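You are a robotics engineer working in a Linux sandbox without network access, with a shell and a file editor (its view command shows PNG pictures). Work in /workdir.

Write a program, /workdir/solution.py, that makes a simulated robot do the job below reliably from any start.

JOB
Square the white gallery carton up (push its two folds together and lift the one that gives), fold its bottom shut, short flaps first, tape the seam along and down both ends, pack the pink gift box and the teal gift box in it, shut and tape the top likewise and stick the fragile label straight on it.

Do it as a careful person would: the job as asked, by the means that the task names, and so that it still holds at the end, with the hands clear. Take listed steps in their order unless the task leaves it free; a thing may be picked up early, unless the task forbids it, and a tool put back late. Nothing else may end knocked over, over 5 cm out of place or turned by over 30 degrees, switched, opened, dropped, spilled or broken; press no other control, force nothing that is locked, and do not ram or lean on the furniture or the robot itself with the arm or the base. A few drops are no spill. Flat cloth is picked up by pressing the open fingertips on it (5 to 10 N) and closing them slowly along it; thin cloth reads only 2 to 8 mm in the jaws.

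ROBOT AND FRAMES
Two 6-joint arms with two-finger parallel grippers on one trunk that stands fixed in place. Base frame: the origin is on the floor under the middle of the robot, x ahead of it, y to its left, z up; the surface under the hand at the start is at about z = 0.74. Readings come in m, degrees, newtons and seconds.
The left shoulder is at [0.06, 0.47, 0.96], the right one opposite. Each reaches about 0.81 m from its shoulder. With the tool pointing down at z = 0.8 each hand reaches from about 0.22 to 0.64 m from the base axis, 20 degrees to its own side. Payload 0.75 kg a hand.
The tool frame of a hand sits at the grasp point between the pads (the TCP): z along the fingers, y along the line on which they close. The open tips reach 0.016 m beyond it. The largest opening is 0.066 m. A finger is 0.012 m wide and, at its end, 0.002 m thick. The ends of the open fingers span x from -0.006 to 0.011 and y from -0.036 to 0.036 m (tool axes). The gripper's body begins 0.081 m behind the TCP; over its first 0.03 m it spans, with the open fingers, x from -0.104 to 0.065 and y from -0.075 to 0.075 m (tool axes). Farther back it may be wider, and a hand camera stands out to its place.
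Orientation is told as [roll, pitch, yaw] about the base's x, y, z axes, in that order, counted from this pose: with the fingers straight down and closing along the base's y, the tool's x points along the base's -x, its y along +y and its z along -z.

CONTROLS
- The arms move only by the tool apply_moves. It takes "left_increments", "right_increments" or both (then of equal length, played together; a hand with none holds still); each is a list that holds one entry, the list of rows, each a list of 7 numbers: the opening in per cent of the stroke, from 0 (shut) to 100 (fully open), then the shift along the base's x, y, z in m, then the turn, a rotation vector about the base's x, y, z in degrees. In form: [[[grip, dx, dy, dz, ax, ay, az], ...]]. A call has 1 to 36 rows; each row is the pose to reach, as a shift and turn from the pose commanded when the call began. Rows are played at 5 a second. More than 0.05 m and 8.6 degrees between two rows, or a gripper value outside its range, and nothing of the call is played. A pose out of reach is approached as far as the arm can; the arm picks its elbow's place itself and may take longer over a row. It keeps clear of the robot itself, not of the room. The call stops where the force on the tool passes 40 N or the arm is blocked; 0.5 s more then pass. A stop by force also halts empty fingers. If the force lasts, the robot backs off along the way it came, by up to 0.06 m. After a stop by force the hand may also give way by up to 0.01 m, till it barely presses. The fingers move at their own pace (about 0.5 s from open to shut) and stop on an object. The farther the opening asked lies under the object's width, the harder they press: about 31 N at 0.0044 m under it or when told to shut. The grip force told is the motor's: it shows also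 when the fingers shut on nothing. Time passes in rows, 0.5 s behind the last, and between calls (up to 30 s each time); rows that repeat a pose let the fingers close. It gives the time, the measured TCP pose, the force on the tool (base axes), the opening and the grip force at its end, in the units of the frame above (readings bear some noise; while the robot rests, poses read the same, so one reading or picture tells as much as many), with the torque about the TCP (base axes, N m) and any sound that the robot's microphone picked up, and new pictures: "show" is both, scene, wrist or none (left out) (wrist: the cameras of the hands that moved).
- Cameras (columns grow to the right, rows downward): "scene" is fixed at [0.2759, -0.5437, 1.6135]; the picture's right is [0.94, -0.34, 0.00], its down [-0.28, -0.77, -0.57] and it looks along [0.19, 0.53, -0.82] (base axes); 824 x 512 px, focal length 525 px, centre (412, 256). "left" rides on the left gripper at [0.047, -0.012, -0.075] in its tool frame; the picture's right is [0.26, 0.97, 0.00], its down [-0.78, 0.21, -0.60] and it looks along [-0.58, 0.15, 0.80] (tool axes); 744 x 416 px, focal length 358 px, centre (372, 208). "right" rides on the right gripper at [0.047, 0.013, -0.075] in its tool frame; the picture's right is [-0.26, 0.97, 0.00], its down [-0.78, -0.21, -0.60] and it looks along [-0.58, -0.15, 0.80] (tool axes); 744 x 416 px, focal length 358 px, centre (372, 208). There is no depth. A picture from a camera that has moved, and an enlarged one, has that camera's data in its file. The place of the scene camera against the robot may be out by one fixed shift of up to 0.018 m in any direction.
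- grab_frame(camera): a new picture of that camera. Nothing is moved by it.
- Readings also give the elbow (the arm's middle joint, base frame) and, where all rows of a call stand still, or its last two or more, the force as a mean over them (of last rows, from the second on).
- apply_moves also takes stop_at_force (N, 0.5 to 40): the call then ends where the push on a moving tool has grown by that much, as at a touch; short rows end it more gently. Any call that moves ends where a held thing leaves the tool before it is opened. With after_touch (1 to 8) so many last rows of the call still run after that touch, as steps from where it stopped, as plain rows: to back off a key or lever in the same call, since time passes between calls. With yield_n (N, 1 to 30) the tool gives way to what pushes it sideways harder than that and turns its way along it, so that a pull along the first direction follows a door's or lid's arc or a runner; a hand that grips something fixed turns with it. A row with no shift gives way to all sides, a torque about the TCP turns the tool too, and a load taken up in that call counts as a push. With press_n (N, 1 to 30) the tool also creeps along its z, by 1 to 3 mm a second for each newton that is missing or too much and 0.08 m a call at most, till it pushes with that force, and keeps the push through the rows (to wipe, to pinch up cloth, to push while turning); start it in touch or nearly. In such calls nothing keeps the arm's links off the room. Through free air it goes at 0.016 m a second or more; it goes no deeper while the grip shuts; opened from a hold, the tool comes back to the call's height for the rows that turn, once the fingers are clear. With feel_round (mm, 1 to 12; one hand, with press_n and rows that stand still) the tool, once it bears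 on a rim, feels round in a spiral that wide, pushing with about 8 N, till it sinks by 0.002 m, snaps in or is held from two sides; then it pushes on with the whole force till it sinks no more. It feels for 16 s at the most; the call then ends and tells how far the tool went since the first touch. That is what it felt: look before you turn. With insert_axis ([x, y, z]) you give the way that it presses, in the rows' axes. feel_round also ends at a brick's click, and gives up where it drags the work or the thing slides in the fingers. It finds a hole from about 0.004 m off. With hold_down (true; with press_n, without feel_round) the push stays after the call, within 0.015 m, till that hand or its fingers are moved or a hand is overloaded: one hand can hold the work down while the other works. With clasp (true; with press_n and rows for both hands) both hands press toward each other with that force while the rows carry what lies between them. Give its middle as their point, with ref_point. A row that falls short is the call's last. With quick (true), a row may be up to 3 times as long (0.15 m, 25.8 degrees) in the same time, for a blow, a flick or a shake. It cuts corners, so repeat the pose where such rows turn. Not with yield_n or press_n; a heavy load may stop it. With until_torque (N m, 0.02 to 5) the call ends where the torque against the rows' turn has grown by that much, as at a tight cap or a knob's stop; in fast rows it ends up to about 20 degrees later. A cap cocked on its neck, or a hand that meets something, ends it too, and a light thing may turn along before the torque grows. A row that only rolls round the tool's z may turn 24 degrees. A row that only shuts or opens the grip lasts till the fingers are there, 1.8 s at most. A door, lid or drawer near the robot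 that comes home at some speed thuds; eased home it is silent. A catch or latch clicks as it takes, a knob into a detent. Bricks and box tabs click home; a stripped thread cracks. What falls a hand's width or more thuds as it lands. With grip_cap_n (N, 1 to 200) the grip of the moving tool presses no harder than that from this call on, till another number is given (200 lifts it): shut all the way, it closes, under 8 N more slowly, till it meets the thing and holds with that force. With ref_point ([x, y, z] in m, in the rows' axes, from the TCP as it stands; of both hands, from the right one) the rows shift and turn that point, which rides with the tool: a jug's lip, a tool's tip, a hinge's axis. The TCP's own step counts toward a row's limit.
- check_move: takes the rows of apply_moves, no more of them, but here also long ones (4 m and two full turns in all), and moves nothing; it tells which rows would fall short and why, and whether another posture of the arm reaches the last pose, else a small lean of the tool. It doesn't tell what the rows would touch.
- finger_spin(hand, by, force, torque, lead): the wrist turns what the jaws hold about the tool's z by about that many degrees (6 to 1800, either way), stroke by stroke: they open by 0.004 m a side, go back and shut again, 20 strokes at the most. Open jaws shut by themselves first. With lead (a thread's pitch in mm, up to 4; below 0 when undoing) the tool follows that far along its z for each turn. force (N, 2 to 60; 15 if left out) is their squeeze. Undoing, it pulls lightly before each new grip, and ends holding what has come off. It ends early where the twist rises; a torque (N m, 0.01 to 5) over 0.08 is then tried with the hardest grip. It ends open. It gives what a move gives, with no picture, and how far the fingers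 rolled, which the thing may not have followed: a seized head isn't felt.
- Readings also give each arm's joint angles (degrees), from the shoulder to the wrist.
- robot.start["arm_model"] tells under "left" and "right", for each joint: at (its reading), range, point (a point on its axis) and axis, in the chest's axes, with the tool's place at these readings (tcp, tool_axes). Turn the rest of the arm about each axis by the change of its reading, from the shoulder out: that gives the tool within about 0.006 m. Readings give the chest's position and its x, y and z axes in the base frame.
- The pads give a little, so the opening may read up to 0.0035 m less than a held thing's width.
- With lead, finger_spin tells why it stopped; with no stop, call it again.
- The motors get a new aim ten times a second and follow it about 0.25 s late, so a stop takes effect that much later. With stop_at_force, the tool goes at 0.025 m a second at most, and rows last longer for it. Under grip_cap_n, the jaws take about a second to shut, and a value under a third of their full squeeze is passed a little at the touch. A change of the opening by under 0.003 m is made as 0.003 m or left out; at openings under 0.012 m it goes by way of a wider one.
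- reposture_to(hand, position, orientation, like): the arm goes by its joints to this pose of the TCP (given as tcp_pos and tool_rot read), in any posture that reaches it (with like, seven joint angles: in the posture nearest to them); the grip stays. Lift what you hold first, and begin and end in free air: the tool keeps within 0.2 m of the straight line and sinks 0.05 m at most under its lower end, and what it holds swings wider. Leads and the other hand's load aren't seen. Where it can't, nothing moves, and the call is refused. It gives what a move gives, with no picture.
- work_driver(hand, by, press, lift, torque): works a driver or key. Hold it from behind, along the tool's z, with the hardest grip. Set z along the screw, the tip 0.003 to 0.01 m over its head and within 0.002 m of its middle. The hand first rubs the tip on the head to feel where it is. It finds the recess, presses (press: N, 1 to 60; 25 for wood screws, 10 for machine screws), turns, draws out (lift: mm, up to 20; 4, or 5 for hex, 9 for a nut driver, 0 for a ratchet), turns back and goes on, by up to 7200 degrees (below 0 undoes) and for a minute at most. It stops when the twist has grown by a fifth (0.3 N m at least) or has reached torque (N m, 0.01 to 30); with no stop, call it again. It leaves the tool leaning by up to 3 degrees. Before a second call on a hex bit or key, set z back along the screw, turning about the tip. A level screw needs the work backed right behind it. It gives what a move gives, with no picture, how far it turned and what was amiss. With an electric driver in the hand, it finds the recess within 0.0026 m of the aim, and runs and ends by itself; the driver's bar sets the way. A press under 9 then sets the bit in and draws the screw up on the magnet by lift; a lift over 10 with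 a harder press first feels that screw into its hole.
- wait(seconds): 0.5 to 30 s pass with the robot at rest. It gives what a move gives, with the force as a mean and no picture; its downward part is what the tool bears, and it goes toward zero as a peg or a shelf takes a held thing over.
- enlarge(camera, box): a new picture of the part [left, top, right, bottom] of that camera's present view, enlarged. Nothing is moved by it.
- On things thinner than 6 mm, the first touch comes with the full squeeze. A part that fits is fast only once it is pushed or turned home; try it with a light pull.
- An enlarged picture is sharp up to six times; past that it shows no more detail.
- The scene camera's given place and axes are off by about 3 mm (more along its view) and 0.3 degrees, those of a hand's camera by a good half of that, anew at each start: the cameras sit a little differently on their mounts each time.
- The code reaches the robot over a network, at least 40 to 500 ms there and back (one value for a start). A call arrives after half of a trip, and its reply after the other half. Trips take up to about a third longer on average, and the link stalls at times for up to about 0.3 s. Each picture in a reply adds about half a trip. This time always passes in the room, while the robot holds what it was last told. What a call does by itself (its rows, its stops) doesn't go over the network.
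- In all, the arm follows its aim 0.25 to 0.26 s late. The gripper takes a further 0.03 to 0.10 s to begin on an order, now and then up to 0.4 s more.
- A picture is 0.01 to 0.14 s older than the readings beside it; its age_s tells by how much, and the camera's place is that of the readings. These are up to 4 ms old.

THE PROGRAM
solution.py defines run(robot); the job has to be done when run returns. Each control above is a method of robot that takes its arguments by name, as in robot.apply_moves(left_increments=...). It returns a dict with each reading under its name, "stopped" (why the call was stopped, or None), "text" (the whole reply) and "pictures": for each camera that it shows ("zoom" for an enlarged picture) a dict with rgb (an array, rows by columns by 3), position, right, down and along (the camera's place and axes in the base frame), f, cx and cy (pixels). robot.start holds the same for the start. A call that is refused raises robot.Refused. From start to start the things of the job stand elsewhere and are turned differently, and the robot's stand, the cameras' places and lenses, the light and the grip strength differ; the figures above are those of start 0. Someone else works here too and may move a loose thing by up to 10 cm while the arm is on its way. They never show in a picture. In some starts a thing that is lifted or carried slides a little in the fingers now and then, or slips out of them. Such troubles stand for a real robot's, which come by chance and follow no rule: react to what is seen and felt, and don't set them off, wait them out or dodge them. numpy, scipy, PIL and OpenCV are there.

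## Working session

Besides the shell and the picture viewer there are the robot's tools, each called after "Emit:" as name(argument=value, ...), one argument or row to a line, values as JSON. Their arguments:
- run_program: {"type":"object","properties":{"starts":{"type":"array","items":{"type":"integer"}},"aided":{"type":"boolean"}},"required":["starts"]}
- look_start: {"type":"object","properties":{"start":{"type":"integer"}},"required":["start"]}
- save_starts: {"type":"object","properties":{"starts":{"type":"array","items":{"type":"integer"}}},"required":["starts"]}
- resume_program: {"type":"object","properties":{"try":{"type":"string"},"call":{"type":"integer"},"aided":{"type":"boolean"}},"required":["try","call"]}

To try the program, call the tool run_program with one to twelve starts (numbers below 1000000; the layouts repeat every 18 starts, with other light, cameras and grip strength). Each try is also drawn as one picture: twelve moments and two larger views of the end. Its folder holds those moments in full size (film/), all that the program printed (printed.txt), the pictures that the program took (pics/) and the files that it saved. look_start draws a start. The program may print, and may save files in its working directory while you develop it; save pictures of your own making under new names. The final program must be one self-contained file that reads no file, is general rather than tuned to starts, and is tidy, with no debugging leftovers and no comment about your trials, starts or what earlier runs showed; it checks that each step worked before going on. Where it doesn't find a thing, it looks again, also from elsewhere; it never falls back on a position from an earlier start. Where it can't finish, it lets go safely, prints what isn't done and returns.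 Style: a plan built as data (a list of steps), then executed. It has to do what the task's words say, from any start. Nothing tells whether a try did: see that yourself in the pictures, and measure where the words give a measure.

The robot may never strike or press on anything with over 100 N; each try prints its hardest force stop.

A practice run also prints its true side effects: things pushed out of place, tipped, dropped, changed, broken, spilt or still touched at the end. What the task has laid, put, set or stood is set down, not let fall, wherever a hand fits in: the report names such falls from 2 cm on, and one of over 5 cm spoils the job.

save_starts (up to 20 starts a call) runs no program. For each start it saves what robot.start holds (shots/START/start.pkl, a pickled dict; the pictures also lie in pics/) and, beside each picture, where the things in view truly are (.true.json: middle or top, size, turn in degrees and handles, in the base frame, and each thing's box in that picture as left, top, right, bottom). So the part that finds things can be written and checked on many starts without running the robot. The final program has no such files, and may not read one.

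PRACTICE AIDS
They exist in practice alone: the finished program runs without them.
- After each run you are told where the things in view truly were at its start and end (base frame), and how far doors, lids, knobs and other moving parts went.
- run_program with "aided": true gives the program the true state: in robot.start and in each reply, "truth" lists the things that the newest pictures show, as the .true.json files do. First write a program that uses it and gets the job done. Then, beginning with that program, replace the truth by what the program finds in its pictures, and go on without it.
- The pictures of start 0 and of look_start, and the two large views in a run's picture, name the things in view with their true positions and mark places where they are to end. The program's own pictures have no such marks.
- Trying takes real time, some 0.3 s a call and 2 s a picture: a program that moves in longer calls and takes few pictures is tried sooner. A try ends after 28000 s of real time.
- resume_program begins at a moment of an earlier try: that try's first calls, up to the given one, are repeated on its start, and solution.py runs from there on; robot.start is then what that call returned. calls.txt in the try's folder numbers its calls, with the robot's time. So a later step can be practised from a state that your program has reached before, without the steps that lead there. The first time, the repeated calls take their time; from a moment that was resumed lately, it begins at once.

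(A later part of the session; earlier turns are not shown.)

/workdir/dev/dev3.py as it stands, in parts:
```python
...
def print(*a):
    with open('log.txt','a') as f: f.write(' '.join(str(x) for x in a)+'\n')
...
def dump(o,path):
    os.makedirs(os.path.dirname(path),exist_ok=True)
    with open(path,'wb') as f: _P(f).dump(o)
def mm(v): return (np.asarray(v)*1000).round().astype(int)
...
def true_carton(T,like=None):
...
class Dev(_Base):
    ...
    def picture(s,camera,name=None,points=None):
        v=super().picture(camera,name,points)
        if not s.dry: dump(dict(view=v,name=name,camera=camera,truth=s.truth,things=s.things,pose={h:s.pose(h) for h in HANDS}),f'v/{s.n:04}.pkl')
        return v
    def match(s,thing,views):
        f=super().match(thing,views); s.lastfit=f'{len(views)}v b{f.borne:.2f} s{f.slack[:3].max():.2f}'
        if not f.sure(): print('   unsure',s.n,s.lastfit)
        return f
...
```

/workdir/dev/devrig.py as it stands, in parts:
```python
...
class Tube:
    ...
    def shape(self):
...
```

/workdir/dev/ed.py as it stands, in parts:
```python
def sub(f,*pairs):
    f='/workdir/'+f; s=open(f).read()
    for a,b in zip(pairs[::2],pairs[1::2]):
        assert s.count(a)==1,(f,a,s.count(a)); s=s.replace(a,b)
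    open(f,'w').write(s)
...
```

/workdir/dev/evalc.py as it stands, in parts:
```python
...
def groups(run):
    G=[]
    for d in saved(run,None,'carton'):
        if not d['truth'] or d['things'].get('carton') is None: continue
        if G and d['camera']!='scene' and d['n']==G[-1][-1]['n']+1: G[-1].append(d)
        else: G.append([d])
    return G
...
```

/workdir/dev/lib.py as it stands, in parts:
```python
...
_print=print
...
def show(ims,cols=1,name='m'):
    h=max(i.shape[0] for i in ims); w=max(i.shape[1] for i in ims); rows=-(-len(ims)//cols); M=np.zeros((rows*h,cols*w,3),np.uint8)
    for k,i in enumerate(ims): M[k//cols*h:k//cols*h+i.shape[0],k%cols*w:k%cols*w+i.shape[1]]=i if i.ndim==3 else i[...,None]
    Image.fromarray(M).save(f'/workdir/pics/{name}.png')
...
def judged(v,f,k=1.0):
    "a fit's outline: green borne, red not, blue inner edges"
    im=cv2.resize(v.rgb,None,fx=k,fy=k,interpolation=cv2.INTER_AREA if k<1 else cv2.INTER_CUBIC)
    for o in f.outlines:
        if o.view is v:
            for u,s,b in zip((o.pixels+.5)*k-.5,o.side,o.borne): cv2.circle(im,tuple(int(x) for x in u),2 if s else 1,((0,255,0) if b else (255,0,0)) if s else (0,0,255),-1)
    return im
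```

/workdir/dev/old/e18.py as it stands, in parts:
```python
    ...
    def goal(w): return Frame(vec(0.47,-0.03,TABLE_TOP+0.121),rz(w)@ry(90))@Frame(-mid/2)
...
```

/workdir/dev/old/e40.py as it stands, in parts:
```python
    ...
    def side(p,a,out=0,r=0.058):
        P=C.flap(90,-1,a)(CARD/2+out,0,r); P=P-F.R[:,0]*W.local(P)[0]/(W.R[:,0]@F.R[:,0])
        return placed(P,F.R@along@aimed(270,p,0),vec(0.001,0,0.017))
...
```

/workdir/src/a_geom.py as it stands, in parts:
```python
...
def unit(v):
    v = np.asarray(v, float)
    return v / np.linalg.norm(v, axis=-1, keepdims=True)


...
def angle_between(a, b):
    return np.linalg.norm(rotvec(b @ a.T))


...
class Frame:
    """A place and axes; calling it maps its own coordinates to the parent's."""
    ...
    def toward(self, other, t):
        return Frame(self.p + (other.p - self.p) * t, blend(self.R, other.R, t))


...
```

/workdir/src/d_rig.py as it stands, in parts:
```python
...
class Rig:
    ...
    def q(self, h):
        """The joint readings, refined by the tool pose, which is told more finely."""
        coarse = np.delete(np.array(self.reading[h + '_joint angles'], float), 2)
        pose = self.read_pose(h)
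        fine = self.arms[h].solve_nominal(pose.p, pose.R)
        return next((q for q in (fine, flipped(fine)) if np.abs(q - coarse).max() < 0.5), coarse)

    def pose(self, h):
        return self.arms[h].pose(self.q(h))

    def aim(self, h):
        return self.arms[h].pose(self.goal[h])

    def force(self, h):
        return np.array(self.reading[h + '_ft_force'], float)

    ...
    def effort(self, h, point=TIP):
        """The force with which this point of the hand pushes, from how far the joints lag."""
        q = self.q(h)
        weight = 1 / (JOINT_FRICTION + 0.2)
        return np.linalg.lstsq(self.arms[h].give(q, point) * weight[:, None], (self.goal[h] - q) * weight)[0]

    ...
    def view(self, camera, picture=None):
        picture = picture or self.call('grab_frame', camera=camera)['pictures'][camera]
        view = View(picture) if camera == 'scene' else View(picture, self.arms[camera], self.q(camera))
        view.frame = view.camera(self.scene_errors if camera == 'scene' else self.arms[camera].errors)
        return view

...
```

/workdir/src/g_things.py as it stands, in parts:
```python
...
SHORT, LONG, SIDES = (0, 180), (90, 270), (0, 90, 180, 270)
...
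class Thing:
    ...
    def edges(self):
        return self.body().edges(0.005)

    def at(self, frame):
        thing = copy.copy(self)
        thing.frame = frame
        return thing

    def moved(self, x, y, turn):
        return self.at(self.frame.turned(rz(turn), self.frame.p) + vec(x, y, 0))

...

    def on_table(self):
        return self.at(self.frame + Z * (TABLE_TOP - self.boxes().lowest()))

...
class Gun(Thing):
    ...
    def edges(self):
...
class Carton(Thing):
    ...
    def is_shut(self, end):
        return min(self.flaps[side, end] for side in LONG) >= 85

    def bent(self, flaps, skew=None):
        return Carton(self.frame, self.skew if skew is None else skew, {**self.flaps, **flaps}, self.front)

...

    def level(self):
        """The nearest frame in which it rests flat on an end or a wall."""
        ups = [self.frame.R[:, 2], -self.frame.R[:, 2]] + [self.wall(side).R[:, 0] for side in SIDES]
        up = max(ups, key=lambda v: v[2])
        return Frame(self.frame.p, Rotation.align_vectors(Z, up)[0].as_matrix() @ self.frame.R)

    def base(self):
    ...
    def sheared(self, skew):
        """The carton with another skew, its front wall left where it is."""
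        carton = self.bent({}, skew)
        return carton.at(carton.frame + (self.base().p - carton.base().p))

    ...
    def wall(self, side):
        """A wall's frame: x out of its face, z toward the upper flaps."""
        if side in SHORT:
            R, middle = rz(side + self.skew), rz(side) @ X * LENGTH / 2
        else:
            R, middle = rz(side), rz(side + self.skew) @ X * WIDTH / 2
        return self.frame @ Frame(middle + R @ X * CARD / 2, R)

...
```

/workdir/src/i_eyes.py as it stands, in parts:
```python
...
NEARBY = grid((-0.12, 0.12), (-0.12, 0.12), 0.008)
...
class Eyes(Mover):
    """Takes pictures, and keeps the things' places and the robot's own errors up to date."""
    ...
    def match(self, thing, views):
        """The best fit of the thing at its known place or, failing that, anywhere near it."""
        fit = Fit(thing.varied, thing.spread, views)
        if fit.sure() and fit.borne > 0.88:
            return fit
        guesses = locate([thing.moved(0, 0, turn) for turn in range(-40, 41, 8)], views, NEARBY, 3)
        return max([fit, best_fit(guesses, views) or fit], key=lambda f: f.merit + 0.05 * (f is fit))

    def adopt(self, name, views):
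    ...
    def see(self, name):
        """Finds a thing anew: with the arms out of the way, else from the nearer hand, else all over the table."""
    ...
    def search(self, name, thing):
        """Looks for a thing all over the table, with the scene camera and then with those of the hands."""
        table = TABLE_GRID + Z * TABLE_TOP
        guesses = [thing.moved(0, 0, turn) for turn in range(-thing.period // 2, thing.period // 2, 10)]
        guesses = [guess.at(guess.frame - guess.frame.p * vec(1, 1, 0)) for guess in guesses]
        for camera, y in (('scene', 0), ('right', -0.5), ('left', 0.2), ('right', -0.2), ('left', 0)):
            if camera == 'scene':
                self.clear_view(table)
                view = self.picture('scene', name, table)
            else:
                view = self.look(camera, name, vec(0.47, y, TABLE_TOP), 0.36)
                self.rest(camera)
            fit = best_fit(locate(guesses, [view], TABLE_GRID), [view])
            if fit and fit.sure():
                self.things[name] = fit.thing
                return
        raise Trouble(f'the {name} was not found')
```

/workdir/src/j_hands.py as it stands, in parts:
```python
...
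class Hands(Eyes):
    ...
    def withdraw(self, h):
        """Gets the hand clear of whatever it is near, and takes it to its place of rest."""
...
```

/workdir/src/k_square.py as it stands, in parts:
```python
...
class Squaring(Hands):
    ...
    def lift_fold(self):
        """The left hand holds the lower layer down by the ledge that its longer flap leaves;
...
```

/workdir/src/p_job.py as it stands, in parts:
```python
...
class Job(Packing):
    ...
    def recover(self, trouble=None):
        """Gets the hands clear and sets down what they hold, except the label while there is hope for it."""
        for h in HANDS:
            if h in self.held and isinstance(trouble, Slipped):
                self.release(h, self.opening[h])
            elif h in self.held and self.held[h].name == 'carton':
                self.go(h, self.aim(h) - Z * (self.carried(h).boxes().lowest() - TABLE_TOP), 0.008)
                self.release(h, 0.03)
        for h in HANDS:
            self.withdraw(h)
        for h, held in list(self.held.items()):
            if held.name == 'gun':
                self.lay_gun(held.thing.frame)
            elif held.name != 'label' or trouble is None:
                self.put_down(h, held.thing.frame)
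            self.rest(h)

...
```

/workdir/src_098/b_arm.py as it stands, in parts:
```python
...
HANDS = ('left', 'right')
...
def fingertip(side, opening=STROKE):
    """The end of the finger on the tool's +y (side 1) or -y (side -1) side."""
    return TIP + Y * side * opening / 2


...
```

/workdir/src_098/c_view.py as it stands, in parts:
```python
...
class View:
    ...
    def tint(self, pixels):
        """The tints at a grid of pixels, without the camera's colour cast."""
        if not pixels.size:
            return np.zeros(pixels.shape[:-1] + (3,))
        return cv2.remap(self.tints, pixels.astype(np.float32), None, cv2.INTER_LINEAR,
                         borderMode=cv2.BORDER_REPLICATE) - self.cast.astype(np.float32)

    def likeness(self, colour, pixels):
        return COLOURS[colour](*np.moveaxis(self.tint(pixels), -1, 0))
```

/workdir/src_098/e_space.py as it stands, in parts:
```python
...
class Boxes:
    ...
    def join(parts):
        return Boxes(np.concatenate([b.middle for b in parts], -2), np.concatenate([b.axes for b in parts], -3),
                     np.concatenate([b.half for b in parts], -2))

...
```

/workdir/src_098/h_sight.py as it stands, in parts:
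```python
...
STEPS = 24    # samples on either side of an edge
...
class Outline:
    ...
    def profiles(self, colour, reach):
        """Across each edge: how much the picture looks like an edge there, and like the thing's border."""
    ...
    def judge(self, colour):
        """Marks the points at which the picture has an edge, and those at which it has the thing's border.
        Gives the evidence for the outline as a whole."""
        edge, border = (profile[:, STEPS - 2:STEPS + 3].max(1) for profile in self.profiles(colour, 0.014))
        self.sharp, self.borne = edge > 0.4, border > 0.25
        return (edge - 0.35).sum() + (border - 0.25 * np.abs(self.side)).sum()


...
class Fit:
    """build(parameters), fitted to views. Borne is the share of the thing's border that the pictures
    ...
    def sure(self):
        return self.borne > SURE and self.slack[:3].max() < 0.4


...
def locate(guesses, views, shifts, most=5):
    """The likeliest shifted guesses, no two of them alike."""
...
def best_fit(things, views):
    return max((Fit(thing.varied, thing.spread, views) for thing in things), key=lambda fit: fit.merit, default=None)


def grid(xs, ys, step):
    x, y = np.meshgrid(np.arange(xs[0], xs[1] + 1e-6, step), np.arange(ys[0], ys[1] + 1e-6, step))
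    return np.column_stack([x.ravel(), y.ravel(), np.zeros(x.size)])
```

```bash
cd /workdir; cat src/m_fold.py src/o_pack.py; cat dev/evalc.py
```

```text
# ------------------------------------------------------------ folding flaps

SHORT_SHUT = 85    # from here on, the long flaps pass over the short ones


class Folding(Turning):
    """Folds the upper flaps. Each has to go well past its place, since the card springs back."""

    def __init__(self, robot):
        super().__init__(robot)
        self.overbend = {}    # (end, side): the angle to which that short flap was last pushed

    def expect_flaps(self, angles):
        self.things['carton'] = self.things['carton'].bent({(side, 1): angle for side, angle in angles.items()})

    def least_fold(self, sides, *hands):
        """Measures these upper flaps, whatever their angles, and gives the smaller one."""
        if not self.glance('carton', *hands):
            self.see('carton')
            self.glance('carton', *hands)
        carton = self.things['carton']
        for side in sides:
            angles = range(-6, 112 if side in SHORT else 91, 3)
            carton = max((carton.bent({(side, 1): angle}) for angle in angles), key=lambda c: evidence(c, self.views))
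        self.things['carton'] = Fit(carton.varied, carton.spread, self.views, (0.005, 0.003)).thing
        return min(self.things['carton'].flaps[side, 1] for side in sides)

    def short_flaps_shut(self):
        frame = self.see('carton').frame
        if (self.end, 0) not in self.overbend:
            return False
        self.point_camera('left', frame(0, 0, CREASE[0]), 0.26, frame.R @ unit(Z + X), 20)
        return self.least_fold(SHORT, 'left') >= SHORT_SHUT

    def fold_short_flaps(self):
        carton = self.things['carton']
        if self.end == 'bottom' and max(carton.flaps[side, 1] for side in SHORT) < 15:
            self.break_crease()
        else:
            self.squeeze_short_flaps()

    def break_crease(self):
        """Bends one short flap by a pinch; that keeps the open tube from shearing flat."""
        def pinch(side, roll, lean, angle):
            return self.things['carton'].flap(side, 1, angle) @ Frame(Z * 0.06, rx(lean) @ tool_axes(-Z, X * roll))

        def bending_a_flap(*option):
            start = self.things['carton'].flaps[option[0], 1]
            return [pinch(*option, start) + Z * 0.05] + [pinch(*option, a) for a in np.linspace(start, 50, 6)]

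        where, = self.close_in('carton', Way('right', bending_a_flap, [
            (side, roll, lean) for lean in (0, 15, -15) for side in (180, 0) for roll in (1, -1)], 0.03))
        path = bending_a_flap(*where)
        self.go('right', path[1], 0.015)
        self.go('right', 0.0, hold=3, options={'grip_cap_n': 20})
        self.go('right', path[2:], 0.008, turn=4, hold=2)
        self.go('right', [pinch(*where, 40), pinch(*where, 28)], 0.008, turn=4)
        self.go('right', 0.03, hold=2)
        self.go('right', backed(self.aim('right'), 0.06))
        self.expect_flaps({where[0]: 26})

    def squeeze_short_flaps(self):
        """Each hand pushes its flap in with one finger, then squeezes the crease between flap and wall."""
        sides, leans = {'right': 180, 'left': 0}, {'right': 0, 'left': 16}

        def at(h, angle, roll, out=0.0):
            def course(*values):
                return np.interp(angle, [0, 30, 60, 90, 110, 135, 160, 175], values)
            carton = self.things['carton']
            wall = carton.wall(sides[h])
            pitch = course(32, 25, 15, 8, 4, 0, 0, 0) + leans[h] * course(0.5, 0.6, 0.8, 1, 1, 1, 1, 1)
            R, opening = wall.R @ aimed(180, pitch, roll), course(50, 55, 63, 66, 65, 48, 20, 10) / 1000
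            point = carton.flap(sides[h], 1, angle)(CARD / 2 + out + 0.002 * max(0, cosd(angle)), 0,
                                                    course(56, 56, 54, 50, 47, 42, 38, 36) / 1000)
            return placed(point - R[:, 0] * 0.01, R, fingertip(-np.sign(R[:, 1] @ wall.R[:, 0]), opening)), opening

        def pushing(h, angle):
            frame, opening = at(h, angle, rolls[h])
            return self.pressing(h, frame, -Z * 4 * sind(angle) * ramp(angle - start(h), 0, 20)), opening

        def start(h):
            return self.things['carton'].flaps[sides[h], 1]

        def folding_a_short_flap(h, roll):
            return ([at(h, start(h), roll, 0.02)[0] + Z * (0.04 + 0.04 * sind(start(h)))]
                    + [at(h, angle, roll)[0] for angle in np.linspace(start(h), 175, 10)])

        if max(map(start, sides)) > 45:
            del sides[max(sides, key=start)]
        rolls = dict(self.close_in('carton', *[Way(h, folding_a_short_flap, [(h, 90), (h, -90)], 0.055, (other(h),))
                                               for h in sides]))
        ends = {}
        for h, side in sides.items():
            last = self.overbend.get((self.end, side))
            ends[h] = 163 if last is None else min(175, last + 2 * max(0, 89 - start(h)))
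            self.overbend[self.end, side] = ends[h]
        self.move(0.01, **{h: at(h, start(h), rolls[h], 0.008) for h in sides})
        self.settle(*sides)
        self.move(0.006, hold=1, options={'grip_cap_n': FULL_GRIP},
                  **{h: [pushing(h, a) for a in np.linspace(start(h), ends[h], 30)] for h in sides})
        self.call('wait', seconds=9)
        self.move(0.01, hold=1, **{h: [at(h, a, rolls[h]) for a in np.linspace(ends[h], 75, 10)] for h in sides})
        self.move(**{h: self.aim(h) + Z * 0.08 for h in sides})
        self.expect_flaps({side: 88 for side in sides.values()})

    def long_flaps_folded(self):
        return self.least_fold(LONG) > 36

    def fold_long_flaps(self):
        """Both hands lay the long flaps flat; they spring half open till the tape holds them."""
        sides = {'right': 90, 'left': 270}

        def at(h, angle, roll, yaw, out=0.0):
            carton = self.things['carton']
            point = carton.flap(sides[h], 1, angle)(CARD / 2 + 0.002 + out, 0, 0.056 - 0.008 * angle / 90)
            return placed(point, carton.wall(sides[h]).R @ aimed(180 + yaw, 55 - angle / 9, roll), TIP)

        def start(h):
            return self.things['carton'].flaps[sides[h], 1]

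        def folding_a_long_flap(h, option):
            return [at(h, start(h), *option, 0.025) + Z * 0.02] + [at(h, a, *option) for a in np.linspace(start(h), 90, 7)]

        options = [(roll, yaw) for yaw in (0, 20, -20, 40, -40, 55, -55) for roll in (0, 90, -90, 180)]
        ways = dict(self.close_in('carton', *[Way(h, folding_a_long_flap, [(h, o) for o in options], 0.0, (other(h),))
                                              for h in sides]))
        self.move(0.01, **{h: at(h, start(h), *ways[h], 0.006) for h in sides})
        self.settle(*sides)
        self.move(0.006, hold=1, **{h: [at(h, a, *ways[h]) for a in np.linspace(start(h), 92, 19)] for h in sides})
        self.call('wait', seconds=6)
        self.move(0.008, **{h: [at(h, a, *ways[h]) for a in range(90, 39, -10)] + [at(h, 40, *ways[h], 0.03)] for h in sides})
        self.expect_flaps({side: 46 for side in LONG})


# --------------------------------------------------------- packing and label

GENTLE_GRIP = 12
FLOOR = -0.045    # the inside of the shut bottom, in the carton's frame
RELAY_PLACES = [Frame(vec(0.41, y, TABLE_TOP), rz(-55)) for y in (-0.05, -0.03, -0.07)]    # both hands reach these
LABEL_PINCH = 0.017


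def gift_grip(turn, pitch, along, depth):
    return placed(rz(turn) @ vec(along, 0, GIFT[2] - depth), aimed(turn, pitch), TIP)


class Packing(Taping):
    """Puts the gift boxes crosswise on the carton's floor, and the label on its top."""

    def __init__(self, robot):
        super().__init__(robot)
        self.contents = {}    # gift box: its place along the carton
        self.label_laid = False

    def in_carton(self, name):
        return (np.abs(self.things['carton'].frame.local(self.things[name].frame.p)[:2]) < vec(LENGTH, WIDTH) / 2).all()

    def is_packed(self, name):
        carton = self.see('carton')
        if self.in_carton(name):
            floor = carton.frame(grid((-0.09, 0.09), (-0.06, 0.06), 0.005) + Z * (FLOOR + GIFT[2]))
            view = self.look('right', name, floor.mean(0), 0.3, Z, 15)
            self.rest('right')
            share = view.likeness(self.things[name].colour, view.project(floor)[None]).mean()
            print('share', name, round(share, 2))
            if share > 0.08:
                fit = self.match(self.things[name], [view])
                box = self.things.pop(name)
                self.contents[name] = carton.frame.local((fit.thing if fit.sure() else box).frame.p)[0]
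                return True
        self.see(name)
        return False

    def pack(self, name):
        try:
            self.put_in(name)
        except NoPosture:
            if self.held:
                raise
            self.relay(name)

    def take_gift(self, h, name, above, grip):
        self.go(h, above.toward(grip, 0.55))
        self.settle(h)
        self.go(h, grip, 0.01)
        self.take(h, name, (GIFT[1] - 0.006, GIFT[1] + 0.003), GENTLE_GRIP)

    def relay(self, name):
        """Moves a gift box to where the right hand can take it."""
        def relaying_a_box(turn, pitch, along, place):
            grip = gift_grip(turn, pitch, along, 0.02)
            here, there = self.things[name].frame @ grip, place @ Frame(Z * 0, rz(-turn)) @ grip
            return [here + Z * 0.06, here, here + Z * 0.045, there + Z * 0.045, there + Z * 0.001, there + Z * 0.06]

        def options():
            return [(turn, pitch, along, place) for place in RELAY_PLACES if self.room(name, [place]) > 0.012
                    for along in (0, -0.02, 0.02, -0.04, 0.04) for pitch in (20, 10, 30, 40) for turn in (0, 180)]

        h = 'left' if self.things[name].frame.p[1] > -0.12 else 'right'
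        path = relaying_a_box(*self.close_in(name, Way(h, relaying_a_box, options, STROKE))[0])
        self.take_gift(h, name, *path[:2])
        self.go(h, path[2:4])
        self.go(h, path[4], 0.008)
        self.release(h, STROKE)
        self.go(h, path[5])

    def put_in(self, name):
        """The first box goes toward the end whose flap stands straighter, the second one beside it."""
        carton = self.things['carton']
        if self.contents:
            first, = self.contents.values()
            x = first - np.sign(first) * (GIFT[1] + 0.01)
        else:
            x = -0.042 if carton.flaps[0, 1] > carton.flaps[180, 1] else 0.042

        def inside(turn, x, height):
            return carton.frame @ Frame(vec(x, 0, FLOOR + height), ry(-310 * x) @ rz(-90 - turn))

        def packing_a_box(turn):
            grip = gift_grip(turn, 23, 0.035, 0.013)
            here = self.things[name].frame @ grip
            way = [inside(turn, *place) @ grip for place in ((0, 0.19), (0, 0.05), (x, 0.045), (x, 0.008 + abs(x) / 7))]
            return [here + Z * 0.06, here, here + Z * 0.2] + way

        (turn,), = self.close_in(name, Way('right', packing_a_box, [(0,), (180,)], STROKE, ('carton',)))
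        path = packing_a_box(turn)
        self.take_gift('right', name, *path[:2])
        self.go('right', path[2:4])
        self.settle('right')
        self.go('right', path[4], 0.01)
        self.go('right', path[5:], 0.005, turn=2)
        self.release('right', 0.062, carton.frame @ Frame(vec(x, 0, FLOOR), rz(-90 - turn)))
        self.go('right', path[5:2:-1], 0.01)

    def label_place(self):
        """On the front flap, along the seam."""
        carton = self.things['carton']
        return carton.level() @ Frame(vec(0, 0.028 * sind(carton.front), LID), rz(180))

    def is_labelled(self):
        self.see('carton')
        if not self.label_laid:
            return False
        place = self.label_place()
        self.things['label'] = Thing(place + Z * 0.0015, LABEL_SHAPE, 'red', LABEL_BAND)
        return self.see('label').frame.near(place, 0.03, 10)

    def stick_label(self):
        """Takes the label by the end that stands out of its feeder, lets the other end touch down and
        lowers it in an arc; then dabs it down."""
        def pinch(roll, out=0.0):
            frame = self.things['feeder'].frame
            return placed(frame(LABEL_PINCH - LABEL_END - out, 0, 0), frame.R @ aimed(0, 80, roll), TIP)

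        def lay(roll, angle):
            place = self.label_place()
            point = X * LABEL_END + ry(angle) @ X * (LABEL_PINCH - 2 * LABEL_END + 0.001)
            return placed(place(point), place.R @ aimed(0, 65, roll), TIP)

        def taking_the_label(roll):
            return [pinch(roll, 0.05), pinch(roll), pinch(roll, 0.04) + Z * 0.05]

        def laying_the_label(roll):
            return [lay(roll, 39) + Z * 0.05, lay(roll, 39), lay(roll, 5), lay(roll, 5) - self.label_place().R[:, 0] * 0.035]

        def dab(yaw, pitch, roll, x, height=0.0):
            place = self.label_place()
            return touching(place(x, 0, height), place.R @ aimed(yaw, pitch, roll))

        def dabbing_the_label(*option):
            return [dab(*option, 0.04, 0.03), dab(*option, 0.04), dab(*option, -0.048)]

        if self.label_laid:
            raise Trouble('the label does not lie straight on the carton')
        if 'left' not in self.held:
            rolls = [option for _, option, _ in self.choose('left', laying_the_label, [(90,), (-90,)], 0.008, ('carton',))]
            (roll,), = self.close_in('feeder', Way('left', taking_the_label, rolls, 0.024))
            self.go('left', pinch(roll), 0.01)
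            self.settle('left')
            self.go('left', 0.0, hold=3, options={'grip_cap_n': FULL_GRIP})
            label = Thing(self.things['feeder'].frame, LABEL_SHAPE)
            self.hold('left', 'label', label, label.frame.inverse() @ self.aim('left'))
            self.go('left', pinch(roll, 0.01) + Z * 0.01, 0.004)
            self.go('left', [pinch(roll, 0.04) + Z * 0.05, pinch(roll, 0.04) + Z * 0.1], 0.008)
        roll = 90 * np.sign(self.held['left'].grip.R[2, 1] * aimed(0, 80, 90)[2, 1])
        self.approach('left', laying_the_label, [(roll,)], None, ('carton',))
        self.glance('carton', 'left')
        self.go('left', lay(roll, 39) + Z * 0.012, 0.01)
        self.settle('left')
        self.go('left', [lay(roll, angle) for angle in (39, 34, 28, 22, 16, 10)], 0.004)
        self.settle('left', tries=1)
        self.go('left', lay(roll, 5), 0.004)
        self.label_laid = True
        self.release('left', 0.008, self.label_place())
        self.go('left', [lay(roll, 5) + self.label_place().R @ vec(-back, 0, up)
                         for back, up in ((0.012, 0), (0.035, 0.003), (0.045, 0.03))], 0.003)
        where = self.approach('left', dabbing_the_label, [
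            (yaw, pitch, turn) for pitch in (55, 65) for yaw in (0, -15) for turn in (0, 180, 90, -90)], 0.0, ('carton', 'label'))
        for x in (0.04, 0.01, -0.02, -0.048):
            self.go('left', [dab(*where, x, 0.018), dab(*where, x, 0.004), self.pressing('left', dab(*where, x), -Z * 6),
                             dab(*where, x, 0.018)], 0.004)
"evalc.py run... : refits the carton on saved pictures, from the state that the program expected"
exec(open('/workdir/dev/lib.py').read())
def groups(run):
    G=[]
    for d in saved(run,None,'carton'):
        if not d['truth'] or d['things'].get('carton') is None: continue
        if G and d['camera']!='scene' and d['n']==G[-1][-1]['n']+1: G[-1].append(d)
        else: G.append([d])
    return G
if __name__=='__main__':
  for run in [a for a in sys.argv[1:] if a[0].isdigit()]:
    for g in groups(run):
        d=g[-1]; c=d['things']['carton']; V=[x['view'] for x in g]; t=time.process_time()
        f=Eyes.match(None,c,V); T=true_carton(d['truth'],f.thing)
        print(run,d['n'],''.join(x['camera'][0] for x in g),f'b{f.borne:.2f} s{f.slack[:3].max():.2f}','T'+tell(T),'|',differ(f.thing,T),f'{time.process_time()-t:.1f}s')
```

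```bash
cd /workdir; cat > /tmp/v2.py <<'EOF'
exec(open('/workdir/dev/evalc.py').read().split("if __name__")[0])
G=groups('102_start2'); ims=[]
_print([(g[-1]['n'],''.join(x['camera'][0] for x in g)) for g in G])
S=[g for g in G if len(g)==1 and g[0]['camera']=='scene']
for g in [S[i] for i in np.linspace(3,len(S)-1,4).astype(int)]:
    d=g[0]; v=d['view']; f=Eyes.match(None,d['things']['carton'],[v]); _print(d['n'],f.borne,v.cast)
    px=np.stack(np.meshgrid(np.arange(v.rgb.shape[1]),np.arange(v.rgb.shape[0])),-1).astype(float)
    T=v.tint(px); w=np.clip(T[...,1]*255/0.8,0,255).astype(np.uint8)
    ims+=[judged(v,f,0.6),cv2.resize((v.likeness('white',px)*255).astype(np.uint8),None,fx=.6,fy=.6),cv2.resize(w,None,fx=.6,fy=.6)]
show(ims,3)
EOF
python3 /tmp/v2.py
```

```text
[(5, 's'), (8, 'l'), (13, 'l'), (18, 'l'), (21, 'l'), (24, 'l'), (27, 'l'), (30, 'l'), (33, 'l'), (36, 'l'), (38, 'l'), (40, 'l'), (44, 'r'), (49, 'r'), (53, 'r'), (58, 'r'), (62, 'r'), (66, 'r'), (68, 's'), (78, 's'), (87, 'slr'), (100, 's'), (107, 'srl'), (132, 's'), (137, 'slr'), (151, 's'), (152, 's'), (156, 'sr'), (168, 's'), (169, 's'), (172, 'sr'), (184, 's'), (189, 'srl'), (204, 's'), (208, 'sl'), (210, 's'), (217, 'srl'), (229, 's'), (244, 'sl'), (251, 'sl'), (276, 's'), (279, 'r'), (281, 's'), (282, 's'), (283, 's'), (286, 'r'), (288, 's'), (304, 'sl'), (312, 'sl'), (319, 's'), (322, 's'), (326, 'r'), (330, 'l'), (334, 'r'), (338, 'l')]
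100 0.9647887323943662 [0.         0.11878669 0.03004609]
169 0.812206572769953 [0.         0.11878669 0.03004609]
276 0.6503496503496503 [0.         0.11878669 0.03004609]
322 0.6666666666666666 [0.         0.11878669 0.03004609]
```

View /workdir/pics/m.png

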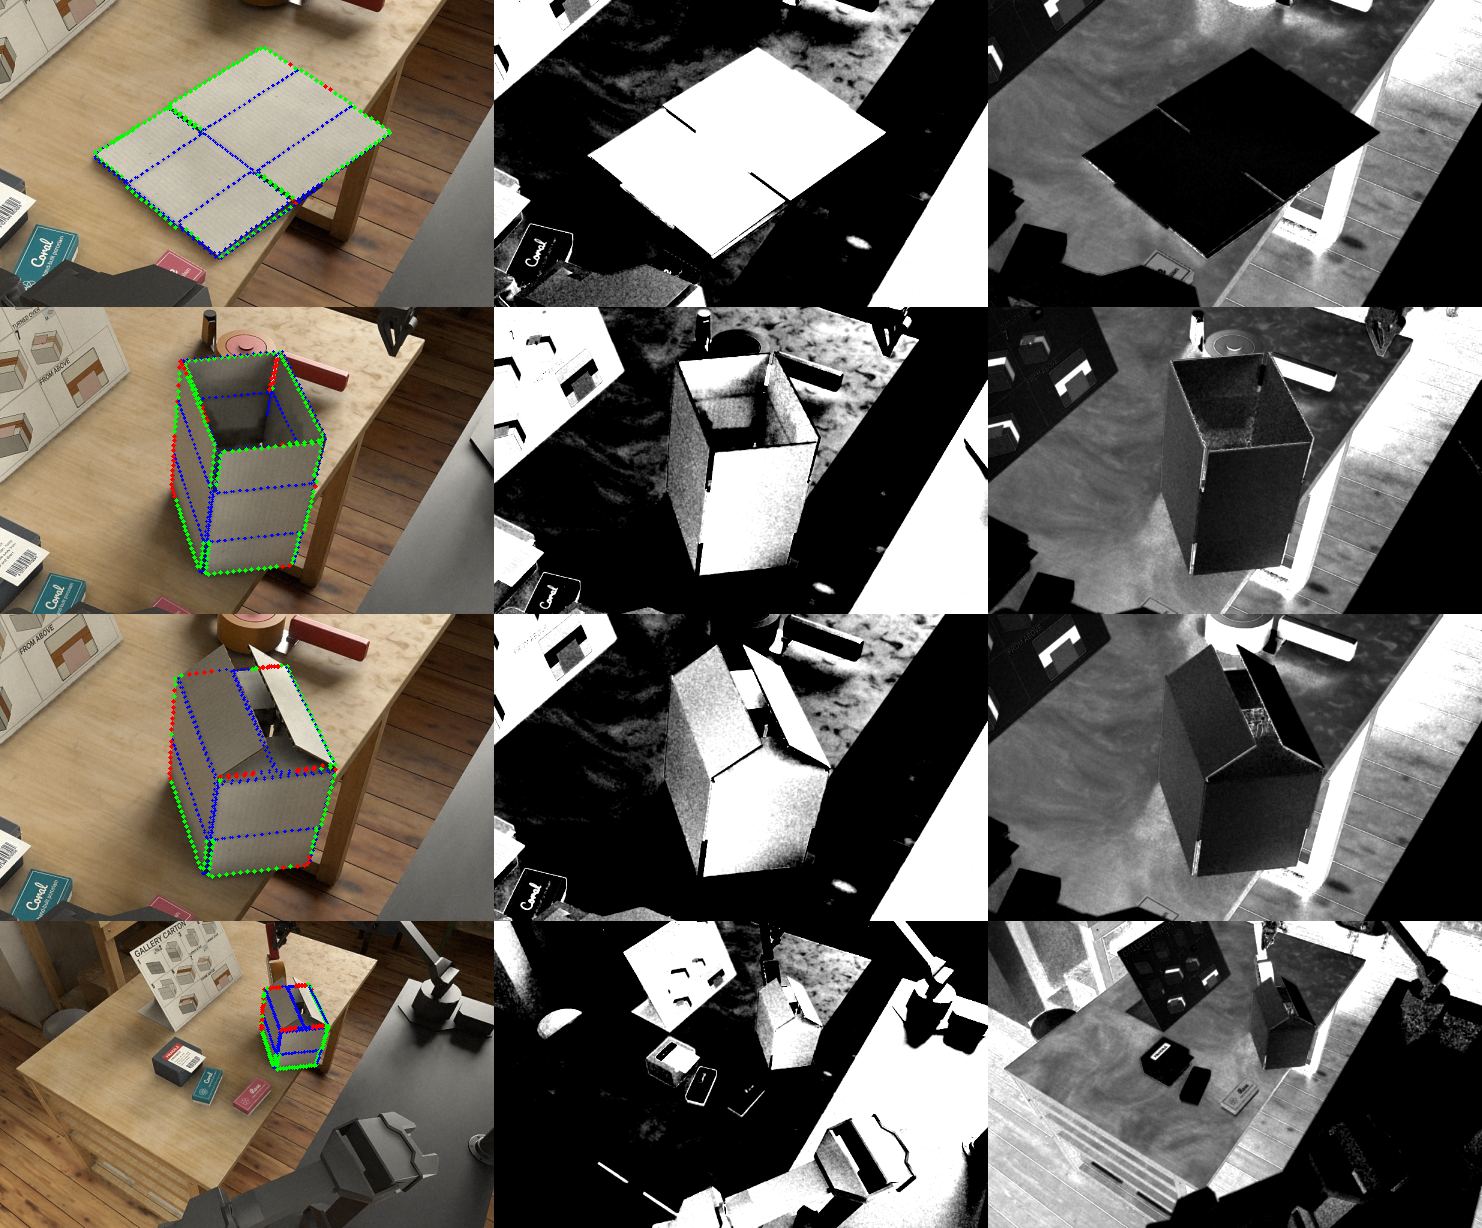

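```bash
cd /workdir; cat > /tmp/v3.py <<'EOF'
exec(open('/workdir/dev/evalc.py').read().split("if __name__")[0])
rng=np.random.default_rng(1); rows=[]
def feats(f):
    out=[]
    for o in f.outlines:
        edge,border=(p[:,STEPS-2:STEPS+3].max(1) for p in o.profiles('white',0.014))
        inner=np.mean([o.view.likeness('white',(o.pixels-o.side[:,None]*o.normals*k*np.maximum(1,0.001*o.scale)[:,None])[None])[0] for k in (1.5,3)],0)
        out.append(np.c_[edge,border,inner][o.side!=0])
    return out
for run in sys.argv[2:]:
    for g in groups(run):
        d=g[-1]
        if d['n']<75: continue
        c=d['things']['carton']; V=[x['view'] for x in g]
        try: T=true_carton(d['truth'],c)
        except Exception: continue
        for k in range(3):
            s=T if k==0 else T.moved(*(unit(rng.normal(size=2))*rng.uniform(0.03,0.08)),rng.uniform(-25,25))
            f=Fit(s.varied,s.spread,V)
            if not f.outlines or f.borne==0: continue
            err=np.abs(f.thing.edges()[0]-T.edges()[0]).mean(0).max()
            rows.append((run,d['n'],''.join(x['camera'][0] for x in g),k,err,f.slack[:3].max(),feats(f)))
pickle.dump(rows,open(sys.argv[1],'wb'))
EOF
timeout 570 python3 /tmp/v3.py /tmp/a.pkl 102_start2 102_start0 & timeout 570 python3 /tmp/v3.py /tmp/b.pkl 102_start13 102_start3; wait; cat > /tmp/v4.py <<'EOF'
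import pickle,numpy as np
R=pickle.load(open('/tmp/a.pkl','rb'))+pickle.load(open('/tmp/b.pkl','rb'))
def borne(F,rule):
    B=[rule(*f.T) for f in F]; w=max(B,key=len); return max(sum(b.sum() for b in B)/sum(map(len,B)),w.sum()/(len(w)+5))
rules={'now':lambda e,b,i:b>0.25,'b.15':lambda e,b,i:b>0.15,'or':lambda e,b,i:(b>0.25)|((e>0.4)&(i>0.2)),'or.5':lambda e,b,i:(b>0.25)|((e>0.5)&(i>0.2)),'or.5b':lambda e,b,i:(b>0.25)|((e>0.5)&(i>0.2)&(b>-0.1)),'or.6':lambda e,b,i:(b>0.25)|((e>0.6)&(i>0.1))}
good=[r for r in R if r[3]==0 and r[5]<0.4]; bad=[r for r in R if r[3] and r[4]>0.012 and r[5]<0.4]
print(len(good),len(bad))
for n,rule in rules.items():
    g=np.array([borne(r[6],rule) for r in good]); b=np.array([borne(r[6],rule) for r in bad])
    print(n,'good',np.sort(g)[[0,1,2,4,8,16]].round(2),'bad',np.sort(b)[::-1][[0,1,2,4,8,16]].round(2))
    if n in('now','or.5'): print('   ',[good[i][:3] for i in np.argsort(g)[:5]],[(*bad[i][:3],round(bad[i][4],3)) for i in np.argsort(-b)[:4]])
EOF
python3 /tmp/v4.py
```

```text
174 294
now good [0.63 0.63 0.67 0.7  0.77 0.82] bad [0.61 0.6  0.58 0.56 0.5  0.45]
    [('102_start0', 376, 'l'), ('102_start0', 311, 'l'), ('102_start13', 369, 'l'), ('102_start0', 716, 'l'), ('102_start2', 312, 'sl')] [('102_start0', 564, 'sr', np.float64(0.019)), ('102_start3', 182, 's', np.float64(0.019)), ('102_start0', 98, 'srl', np.float64(0.036)), ('102_start3', 257, 's', np.float64(0.047))]
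b.15 good [0.63 0.64 0.68 0.75 0.82 0.86] bad [0.61 0.6  0.59 0.57 0.51 0.47]
or good [0.69 0.7  0.8  0.82 0.86 0.9 ] bad [0.63 0.61 0.61 0.59 0.54 0.5 ]
or.5 good [0.64 0.65 0.73 0.82 0.85 0.9 ] bad [0.63 0.61 0.6  0.58 0.54 0.49]
    [('102_start0', 376, 'l'), ('102_start0', 311, 'l'), ('102_start13', 369, 'l'), ('102_start0', 716, 'l'), ('102_start2', 312, 'sl')] [('102_start3', 182, 's', np.float64(0.019)), ('102_start0', 564, 'sr', np.float64(0.019)), ('102_start3', 257, 's', np.float64(0.047)), ('102_start13', 615, 'sl', np.float64(0.026))]
or.5b good [0.64 0.65 0.73 0.82 0.85 0.9 ] bad [0.63 0.61 0.6  0.58 0.54 0.48]
or.6 good [0.63 0.64 0.71 0.85 0.88 0.92] bad [0.63 0.61 0.6  0.58 0.54 0.48]
```

```bash
cd /workdir; cat > /tmp/e1.py <<'EOF'
exec(open('/workdir/dev/ed.py').read())
sub('src/h_sight.py','''        self.sharp, self.borne = edge > 0.4, border > 0.25
''','''        inner = self.pixels - self.normals * (self.side * np.maximum(2, 0.002 * self.scale))[:, None]
        self.sharp = edge > 0.4
        self.borne = (border > 0.25) | self.sharp & (self.side != 0) & (self.view.likeness(colour, inner[None])[0] > 0.2)
''')
sub('src/g_things.py','''    def on_table(self):
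''','''    def forms(self):
        """How the thing may look if it is not quite as expected."""
        return [self]

    def on_table(self):
''','''    def level(self):
        """The nearest frame in which it rests flat on an end or a wall."""
        ups = [self.frame.R[:, 2], -self.frame.R[:, 2]] + [self.wall(side).R[:, 0] for side in SIDES]
        up = max(ups, key=lambda v: v[2])
        return Frame(self.frame.p, Rotation.align_vectors(Z, up)[0].as_matrix() @ self.frame.R)
''','''    def resting(self):
        """The frames in which it can come to rest on an end or a wall, the nearest first."""
        ups = [self.frame.R[:, 2], -self.frame.R[:, 2]] + [self.wall(side).R[:, 0] for side in SIDES]
        ups = sorted(ups, key=lambda v: -v[2])
        return [Frame(self.frame.p, Rotation.align_vectors(Z, up)[0].as_matrix() @ self.frame.R) for up in ups if up[2] > 0.15]

    def level(self):
        return self.resting()[0]

    def forms(self):
        """Let go aslant, it falls either way; with no flap folded it shears; untaped flaps spring open."""
        if self.level().R[2] @ self.frame.R[2] < 0.98:
            return [self.at(frame).on_table() for frame in self.resting()]
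        if max(self.flaps.values()) < 15:
            return [self] + [self.sheared(skew).on_table() for skew in (-88, -63, -40, -15, 5) if abs(skew - self.skew) > 10]
        if min(self.flaps[side, 1] for side in LONG) > 30:
            return [self, self.bent({(side, 1): 52 if self.is_shut(1) else 90 for side in LONG})]
        return [self]
''')
sub('src/i_eyes.py','''        guesses = locate([thing.moved(0, 0, turn) for turn in range(-40, 41, 8)], views, NEARBY, 3)
        return max([fit, best_fit(guesses, views) or fit], key=lambda f: f.merit + 0.05 * (f is fit))
''','''        for form in thing.forms():
            guesses = locate([form.moved(0, 0, turn) for turn in range(-40, 41, 8)], views, NEARBY, 3)
            rival = best_fit(guesses, views)
            if rival and rival.merit > fit.merit + 0.05:
                fit = rival
            if fit.sure() and fit.borne > 0.85:
                break
        return fit
''','''[thing.moved(0, 0, turn) for turn in range(-thing.period // 2, thing.period // 2, 10)]''',
'''[form.moved(0, 0, turn) for form in thing.forms() for turn in range(-thing.period // 2, thing.period // 2, 10)]''')
sub('src/p_job.py','''        for h in HANDS:
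            self.withdraw(h)
        for h, held in''','''        for h in HANDS[::-1]:
            self.withdraw(h)
        for h, held in''')
EOF
python3 /tmp/e1.py; ls dev; dev/log 102_start13 400 170 | sed -n 1,40p
```

```text
cal1.py
cal2.py
cal3.py
dev3.py
devrig.py
dry.py
ed.py
evalc.py
evalg.py
grid.py
kin.py
last
layouts.pkl
lib.py
log
mk
mklay.py
mont.py
old
ov.py
ovl.py
plan.py
resume.txt
rig.py
see
sum
t.py
tr.py
x1.py
x2.py
x3.py
x4.py
#### 102_start13
== 0 find the carton and calibrate on it @1 t0.0
== 0 find the carton and calibrate on it @64 t137.1
== 1 find the other things @64 t137.1
gauge [1 5 0]
  search 66 pink g T[321 111 757] yaw-72.0 tilt0 d[1 3 0] dyaw0.7
  search 67 teal g T[420  93 757] yaw-92.0 tilt0 d[0 5 0] dyaw-0.7
  search 72 gun T[ 434 -569  769] yaw-10.0 tilt0 d[3 5 0] dyaw0.6
  search 74 feeder T[524  97 815] yaw-70.0 tilt0 d[-3  4  0] dyaw0.1
== 1 find the other things @75 t154.0
== 2 square the carton up @75 t154.0
  see 76 carton 1v b0.99 s0.09 T[ 420 -240  746] psi90 up0.00 sk-88 [0,0,0,0] [0,0,0,0] | d[1 5 0] r[0 0 0] sk-0 [0,0,0,0] [0,0,0,0]
   78 l sliding_the_carton ['left', -20, 40]
   82 r sliding_the_carton ['right', 70, 40]
  see 85 carton 3v b0.99 s0.05 T[ 420 -240  746] psi90 up0.00 sk-88 [0,0,0,0] [0,0,0,0] | d[1 5 0] r[0 0 0] sk-0 [0,0,0,0] [0,0,0,-1]
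== 2 square the carton up @97 t193.2
  see 99 carton 1v b0.99 s0.09 T[ 433 -217  749] psi68 up-0.00 sk-88 [0,0,0,0] [0,0,0,0] | d[ 1  5 -4] r[-2  1  0] sk-0 [0,0,0,-1] [0,0,0,-1]
   100 r lifting_the_fold []
   103 l pinning_the_ledge [-90, 0.01]
  see 106 carton 3v b1.00 s0.04 T[ 433 -217  746] psi68 up0.00 sk-88 [0,0,0,0] [0,0,0,0] | d[ 1  5 -1] r[0 0 0] sk-0 [0,0,0,-1] [1,0,0,-1]
  STOP 115 stopped in row 5 (right hand): the force on the tool passed its limit at 44 N (the readings are from after the
square the carton up: the move was stopped: stopped in row 5 (right hand): the force on the tool passed its limit at 44 N (the readings are from after the stop); the comm
   at 115 ['lift_fold:1572', 'move:505', 'play:478']
== 2 square the carton up @123 t231.3
  see 125 carton 1v b0.99 s0.09 T[ 433 -217  749] psi68 up-0.00 sk-88 [0,0,0,0] [0,0,0,0] | d[ 1  5 -4] r[-2  1  0] sk-1 [0,0,0,-1] [1,0,0,-1]
   126 r lifting_the_fold []
   129 l pinning_the_ledge [-90, 0.01]
  see 132 carton 3v b0.99 s0.04 T[ 433 -217  746] psi68 up0.00 sk-88 [0,0,0,0] [0,0,0,0] | d[ 1  5 -1] r[0 0 0] sk-0 [0,0,0,-1] [1,0,0,-1]
  STOP 139 stopped in row 5 (right hand): the force on the tool passed its limit at 42 N (the readings are from after the
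square the carton up: the move was stopped: stopped in row 5 (right hand): the force on the tool passed its limit at 42 N (the readings are from after the stop); the comm
   at 139 ['lift_fold:1572', 'move:505', 'play:478']
== 2 square the carton up @147 t267.9
  see 149 carton 1v b0.99 s0.09 T[ 433 -217  749] psi68 up-0.00 sk-88 [0,0,0,0] [0,0,0,0] | d[ 1  5 -4] r[-2  1  0] sk-1 [0,0,0,-1] [1,0,0,-1]
   150 r lifting_the_fold []
   153 l pinning_the_ledge [-90, 0.01]
  see 156 carton 3v b1.00 s0.04 T[ 433 -217  746] psi68 up0.00 sk-88 [0,0,0,0] [0,0,0,0] | d[1 5 0] r[0 0 0] sk-0 [0,0,1,-1] [1,0,0,-1]
ledge [-1  1] 2.8
== 2 square the carton up @178 t322.1
  see 180 carton 1v b1.00 s0.08 T[ 437 -212  772] psi67 up0.00 sk-66 [0,0,1,0] [0,0,0,0] | d[ 0  5 -1] r[0 0 0] sk-0 [0,0,-1,-1] [1,0,0,-1]
   181 l holding_the_flap [0, 48, 0, 0.02]
```

```bash
cd /workdir; sed -n 114,116p dev/dev3.py; cat > dev/x1.py <<'EOF'
def experiment(g):
    g.see('carton'); mv=g.move
    def move(*a,**k):
        if k.get('hold')==1 and 'right' in k:
            A,B=g.aim('right'),k['right']; print('from',mm(A(fingertip(-1))),'to',mm(B(fingertip(-1))),'turn',angle_between(A.R,B.R).round(1))
            for t in np.linspace(0,1,9):
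                mv(0.005,hold=2,right=A.toward(B,t)); P=g.pose('right')
                print(f'{t:.2f}',mm(P(fingertip(-1))),'F',g.force('right'),'T',g.reading['right_wrist_torque'],'eff',g.effort('right',fingertip(-1)).round(1),'lag',(g.goal['right']-g.q('right')).round(1),g.q('right').round())
            g.picture('scene','trace',P(fingertip(-1))+grid((-0.08,0.08),(-0.08,0.08),0.08)); g.picture('right','trace')
            mv(0.005,right=A); print('again'); mv(*a,**k); print(g.force('right'))
            raise KeyboardInterrupt
        mv(*a,**k)
    g.move=move; g.lift_fold()
EOF
dev/mk dev/x1.py
```

```text
    def st(s,*hs):
        for h in hs or HANDS:
            print(f"  [{s.n}] t={s.reading['time']:.0f} {h[0]} p{s.pose(h).p.round(4)} e{mm(s.pose(h).p-s.aim(h).p)} F{s.force(h)} w{s.width(h)} g{s.reading[h+'_gripper_force']}")
built
```

Emit:
resume_program(
  try="102_start13",
  call=97,
  aided=true,
)

```text
start 13: the program ran to its end; ended at 225 s after 27 calls; force stops 1, the hardest at 45 N; side effects: none; picture: runs/105_start13/film.png
truly, at the start (base frame, m): white gallery carton middle [0.42, -0.17, 0.742], turned -90.0 degrees; pink gift box middle [0.321, 0.111, 0.757], turned -72.0 degrees; white gallery carton inside top [0.375, -0.17, 0.813], turned -90.0 degrees; teal gift box middle [0.42, 0.093, 0.757], turned -92.0 degrees; fragile label middle [0.524, 0.097, 0.815], turned -70.0 degrees; white gallery carton left bottom flap middle [0.338, -0.14, 0.748], turned to 0.0 degrees (shut 90.0, open 0.0); white gallery carton front bottom flap middle [0.334, -0.17, 0.742], turned to 0.0 degrees (shut 90.0, open 0.0); white gallery carton left wall middle [0.42, -0.14, 0.748], turned to 2.0 degrees (shut 90.0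, open 0.0); white gallery carton back bottom flap middle [0.334, -0.31, 0.751], turned to 0.0 degrees (shut 90.0, open 0.0); white gallery carton back wall middle [0.42, -0.31, 0.751], turned to 178.0 degrees (shut 90.0, open 0.0); white gallery carton left top flap middle [0.502, -0.14, 0.748], turned to 0.0 degrees (shut 90.0, open 0.0); white gallery carton right bottom flap middle [0.338, -0.34, 0.744], turned to -0.0 degrees (shut 90.0, open 0.0); white gallery carton front top flap middle [0.506, -0.17, 0.742], turned to 0.0 degrees (shut 90.0, open 0.0); label feeder middle [0.549, 0.106, 0.777], turned -70.0 degrees; white gallery carton right wall middle [0.42, -0.34, 0.744], turned to 2.0 degrees (shut 90.0, open 0.0); white gallery carton back top flap middle [0.506, -0.31, 0.751], turned to 0.0 degrees (shut 90.0, open 0.0)
truly, at the end (base frame, m): pink gift box middle [0.321, 0.111, 0.757], turned -72.0 degrees; white gallery carton inside top [0.418, -0.135, 0.813], turned -112.0 degrees; teal gift box middle [0.42, 0.093, 0.757], turned -92.0 degrees; fragile label middle [0.524, 0.097, 0.815], turned -70.0 degrees; white gallery carton front bottom flap middle [0.379, -0.12, 0.742], turned to 0.0 degrees (shut 90.0, open 0.0); white gallery carton left bottom flap middle [0.394, -0.093, 0.748], turned to 0.0 degrees (shut 90.0, open 0.0); white gallery carton right bottom flap middle [0.319, -0.279, 0.744], turned to -0.0 degrees (shut 90.0, open 0.0); white gallery carton back bottom flap middle [0.327, -0.249, 0.751], turned to 0.0 degrees (shut 90.0, open 0.0); white gallery carton right wall middle [0.395, -0.31, 0.744], turned to 2.0 degrees (shut 90.0, open 0.0); white gallery carton back wall middle [0.406, -0.282, 0.751], turned to 178.0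 degrees (shut 90.0, open 0.0); white gallery carton left wall middle [0.471, -0.124, 0.748], turned to 2.0 degrees (shut 90.0, open 0.0); white gallery carton right top flap middle [0.472, -0.341, 0.744], turned to -0.0 degrees (shut 90.0, open 0.0); white gallery carton back top flap middle [0.486, -0.314, 0.751], turned to 0.0 degrees (shut 90.0, open 0.0); white gallery carton left top flap middle [0.547, -0.155, 0.748], turned to 0.0 degrees (shut 90.0, open 0.0); white gallery carton front top flap middle [0.539, -0.185, 0.742], turned to 0.0 degrees (shut 90.0, open 0.0); red tape gun middle [0.434, -0.569, 0.769], turned -10.0 degrees
truly, parts that move: white gallery carton left bottom flap turns from 90 (shut) to 0 (open) degrees: 0 at the start, 0 to 0 on the way, 0 at the end; white gallery carton front bottom flap turns from 90 (shut) to 0 (open) degrees: 0 at the start, 0 to 0 on the way, 0 at the end; white gallery carton left wall turns from 90 (shut) to 0 (open) degrees: 2 at the start, 2 to 2 on the way, 2 at the end; white gallery carton back bottom flap turns from 90 (shut) to 0 (open) degrees: 0 at the start, 0 to 0 on the way, 0 at the end; white gallery carton back wall turns from 90 (shut) to 0 (open) degrees: 178 at the start, 178 to 178 on the way, 178 at the end; white gallery carton left top flap turns from 90 (shut) to 0 (open) degrees: 0 at the start, 0 to 0 on the way, 0 at the end; white gallery carton right bottom flap turns from 90 (shut) to 0 (open) degrees: -0 at the start, -0 to -0 on the way, -0 at the end; white gallery carton front top flap turns from 90 (shut) to 0 (open) degrees: 0 at the start, 0 to 0 on the way, 0 at the end
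```

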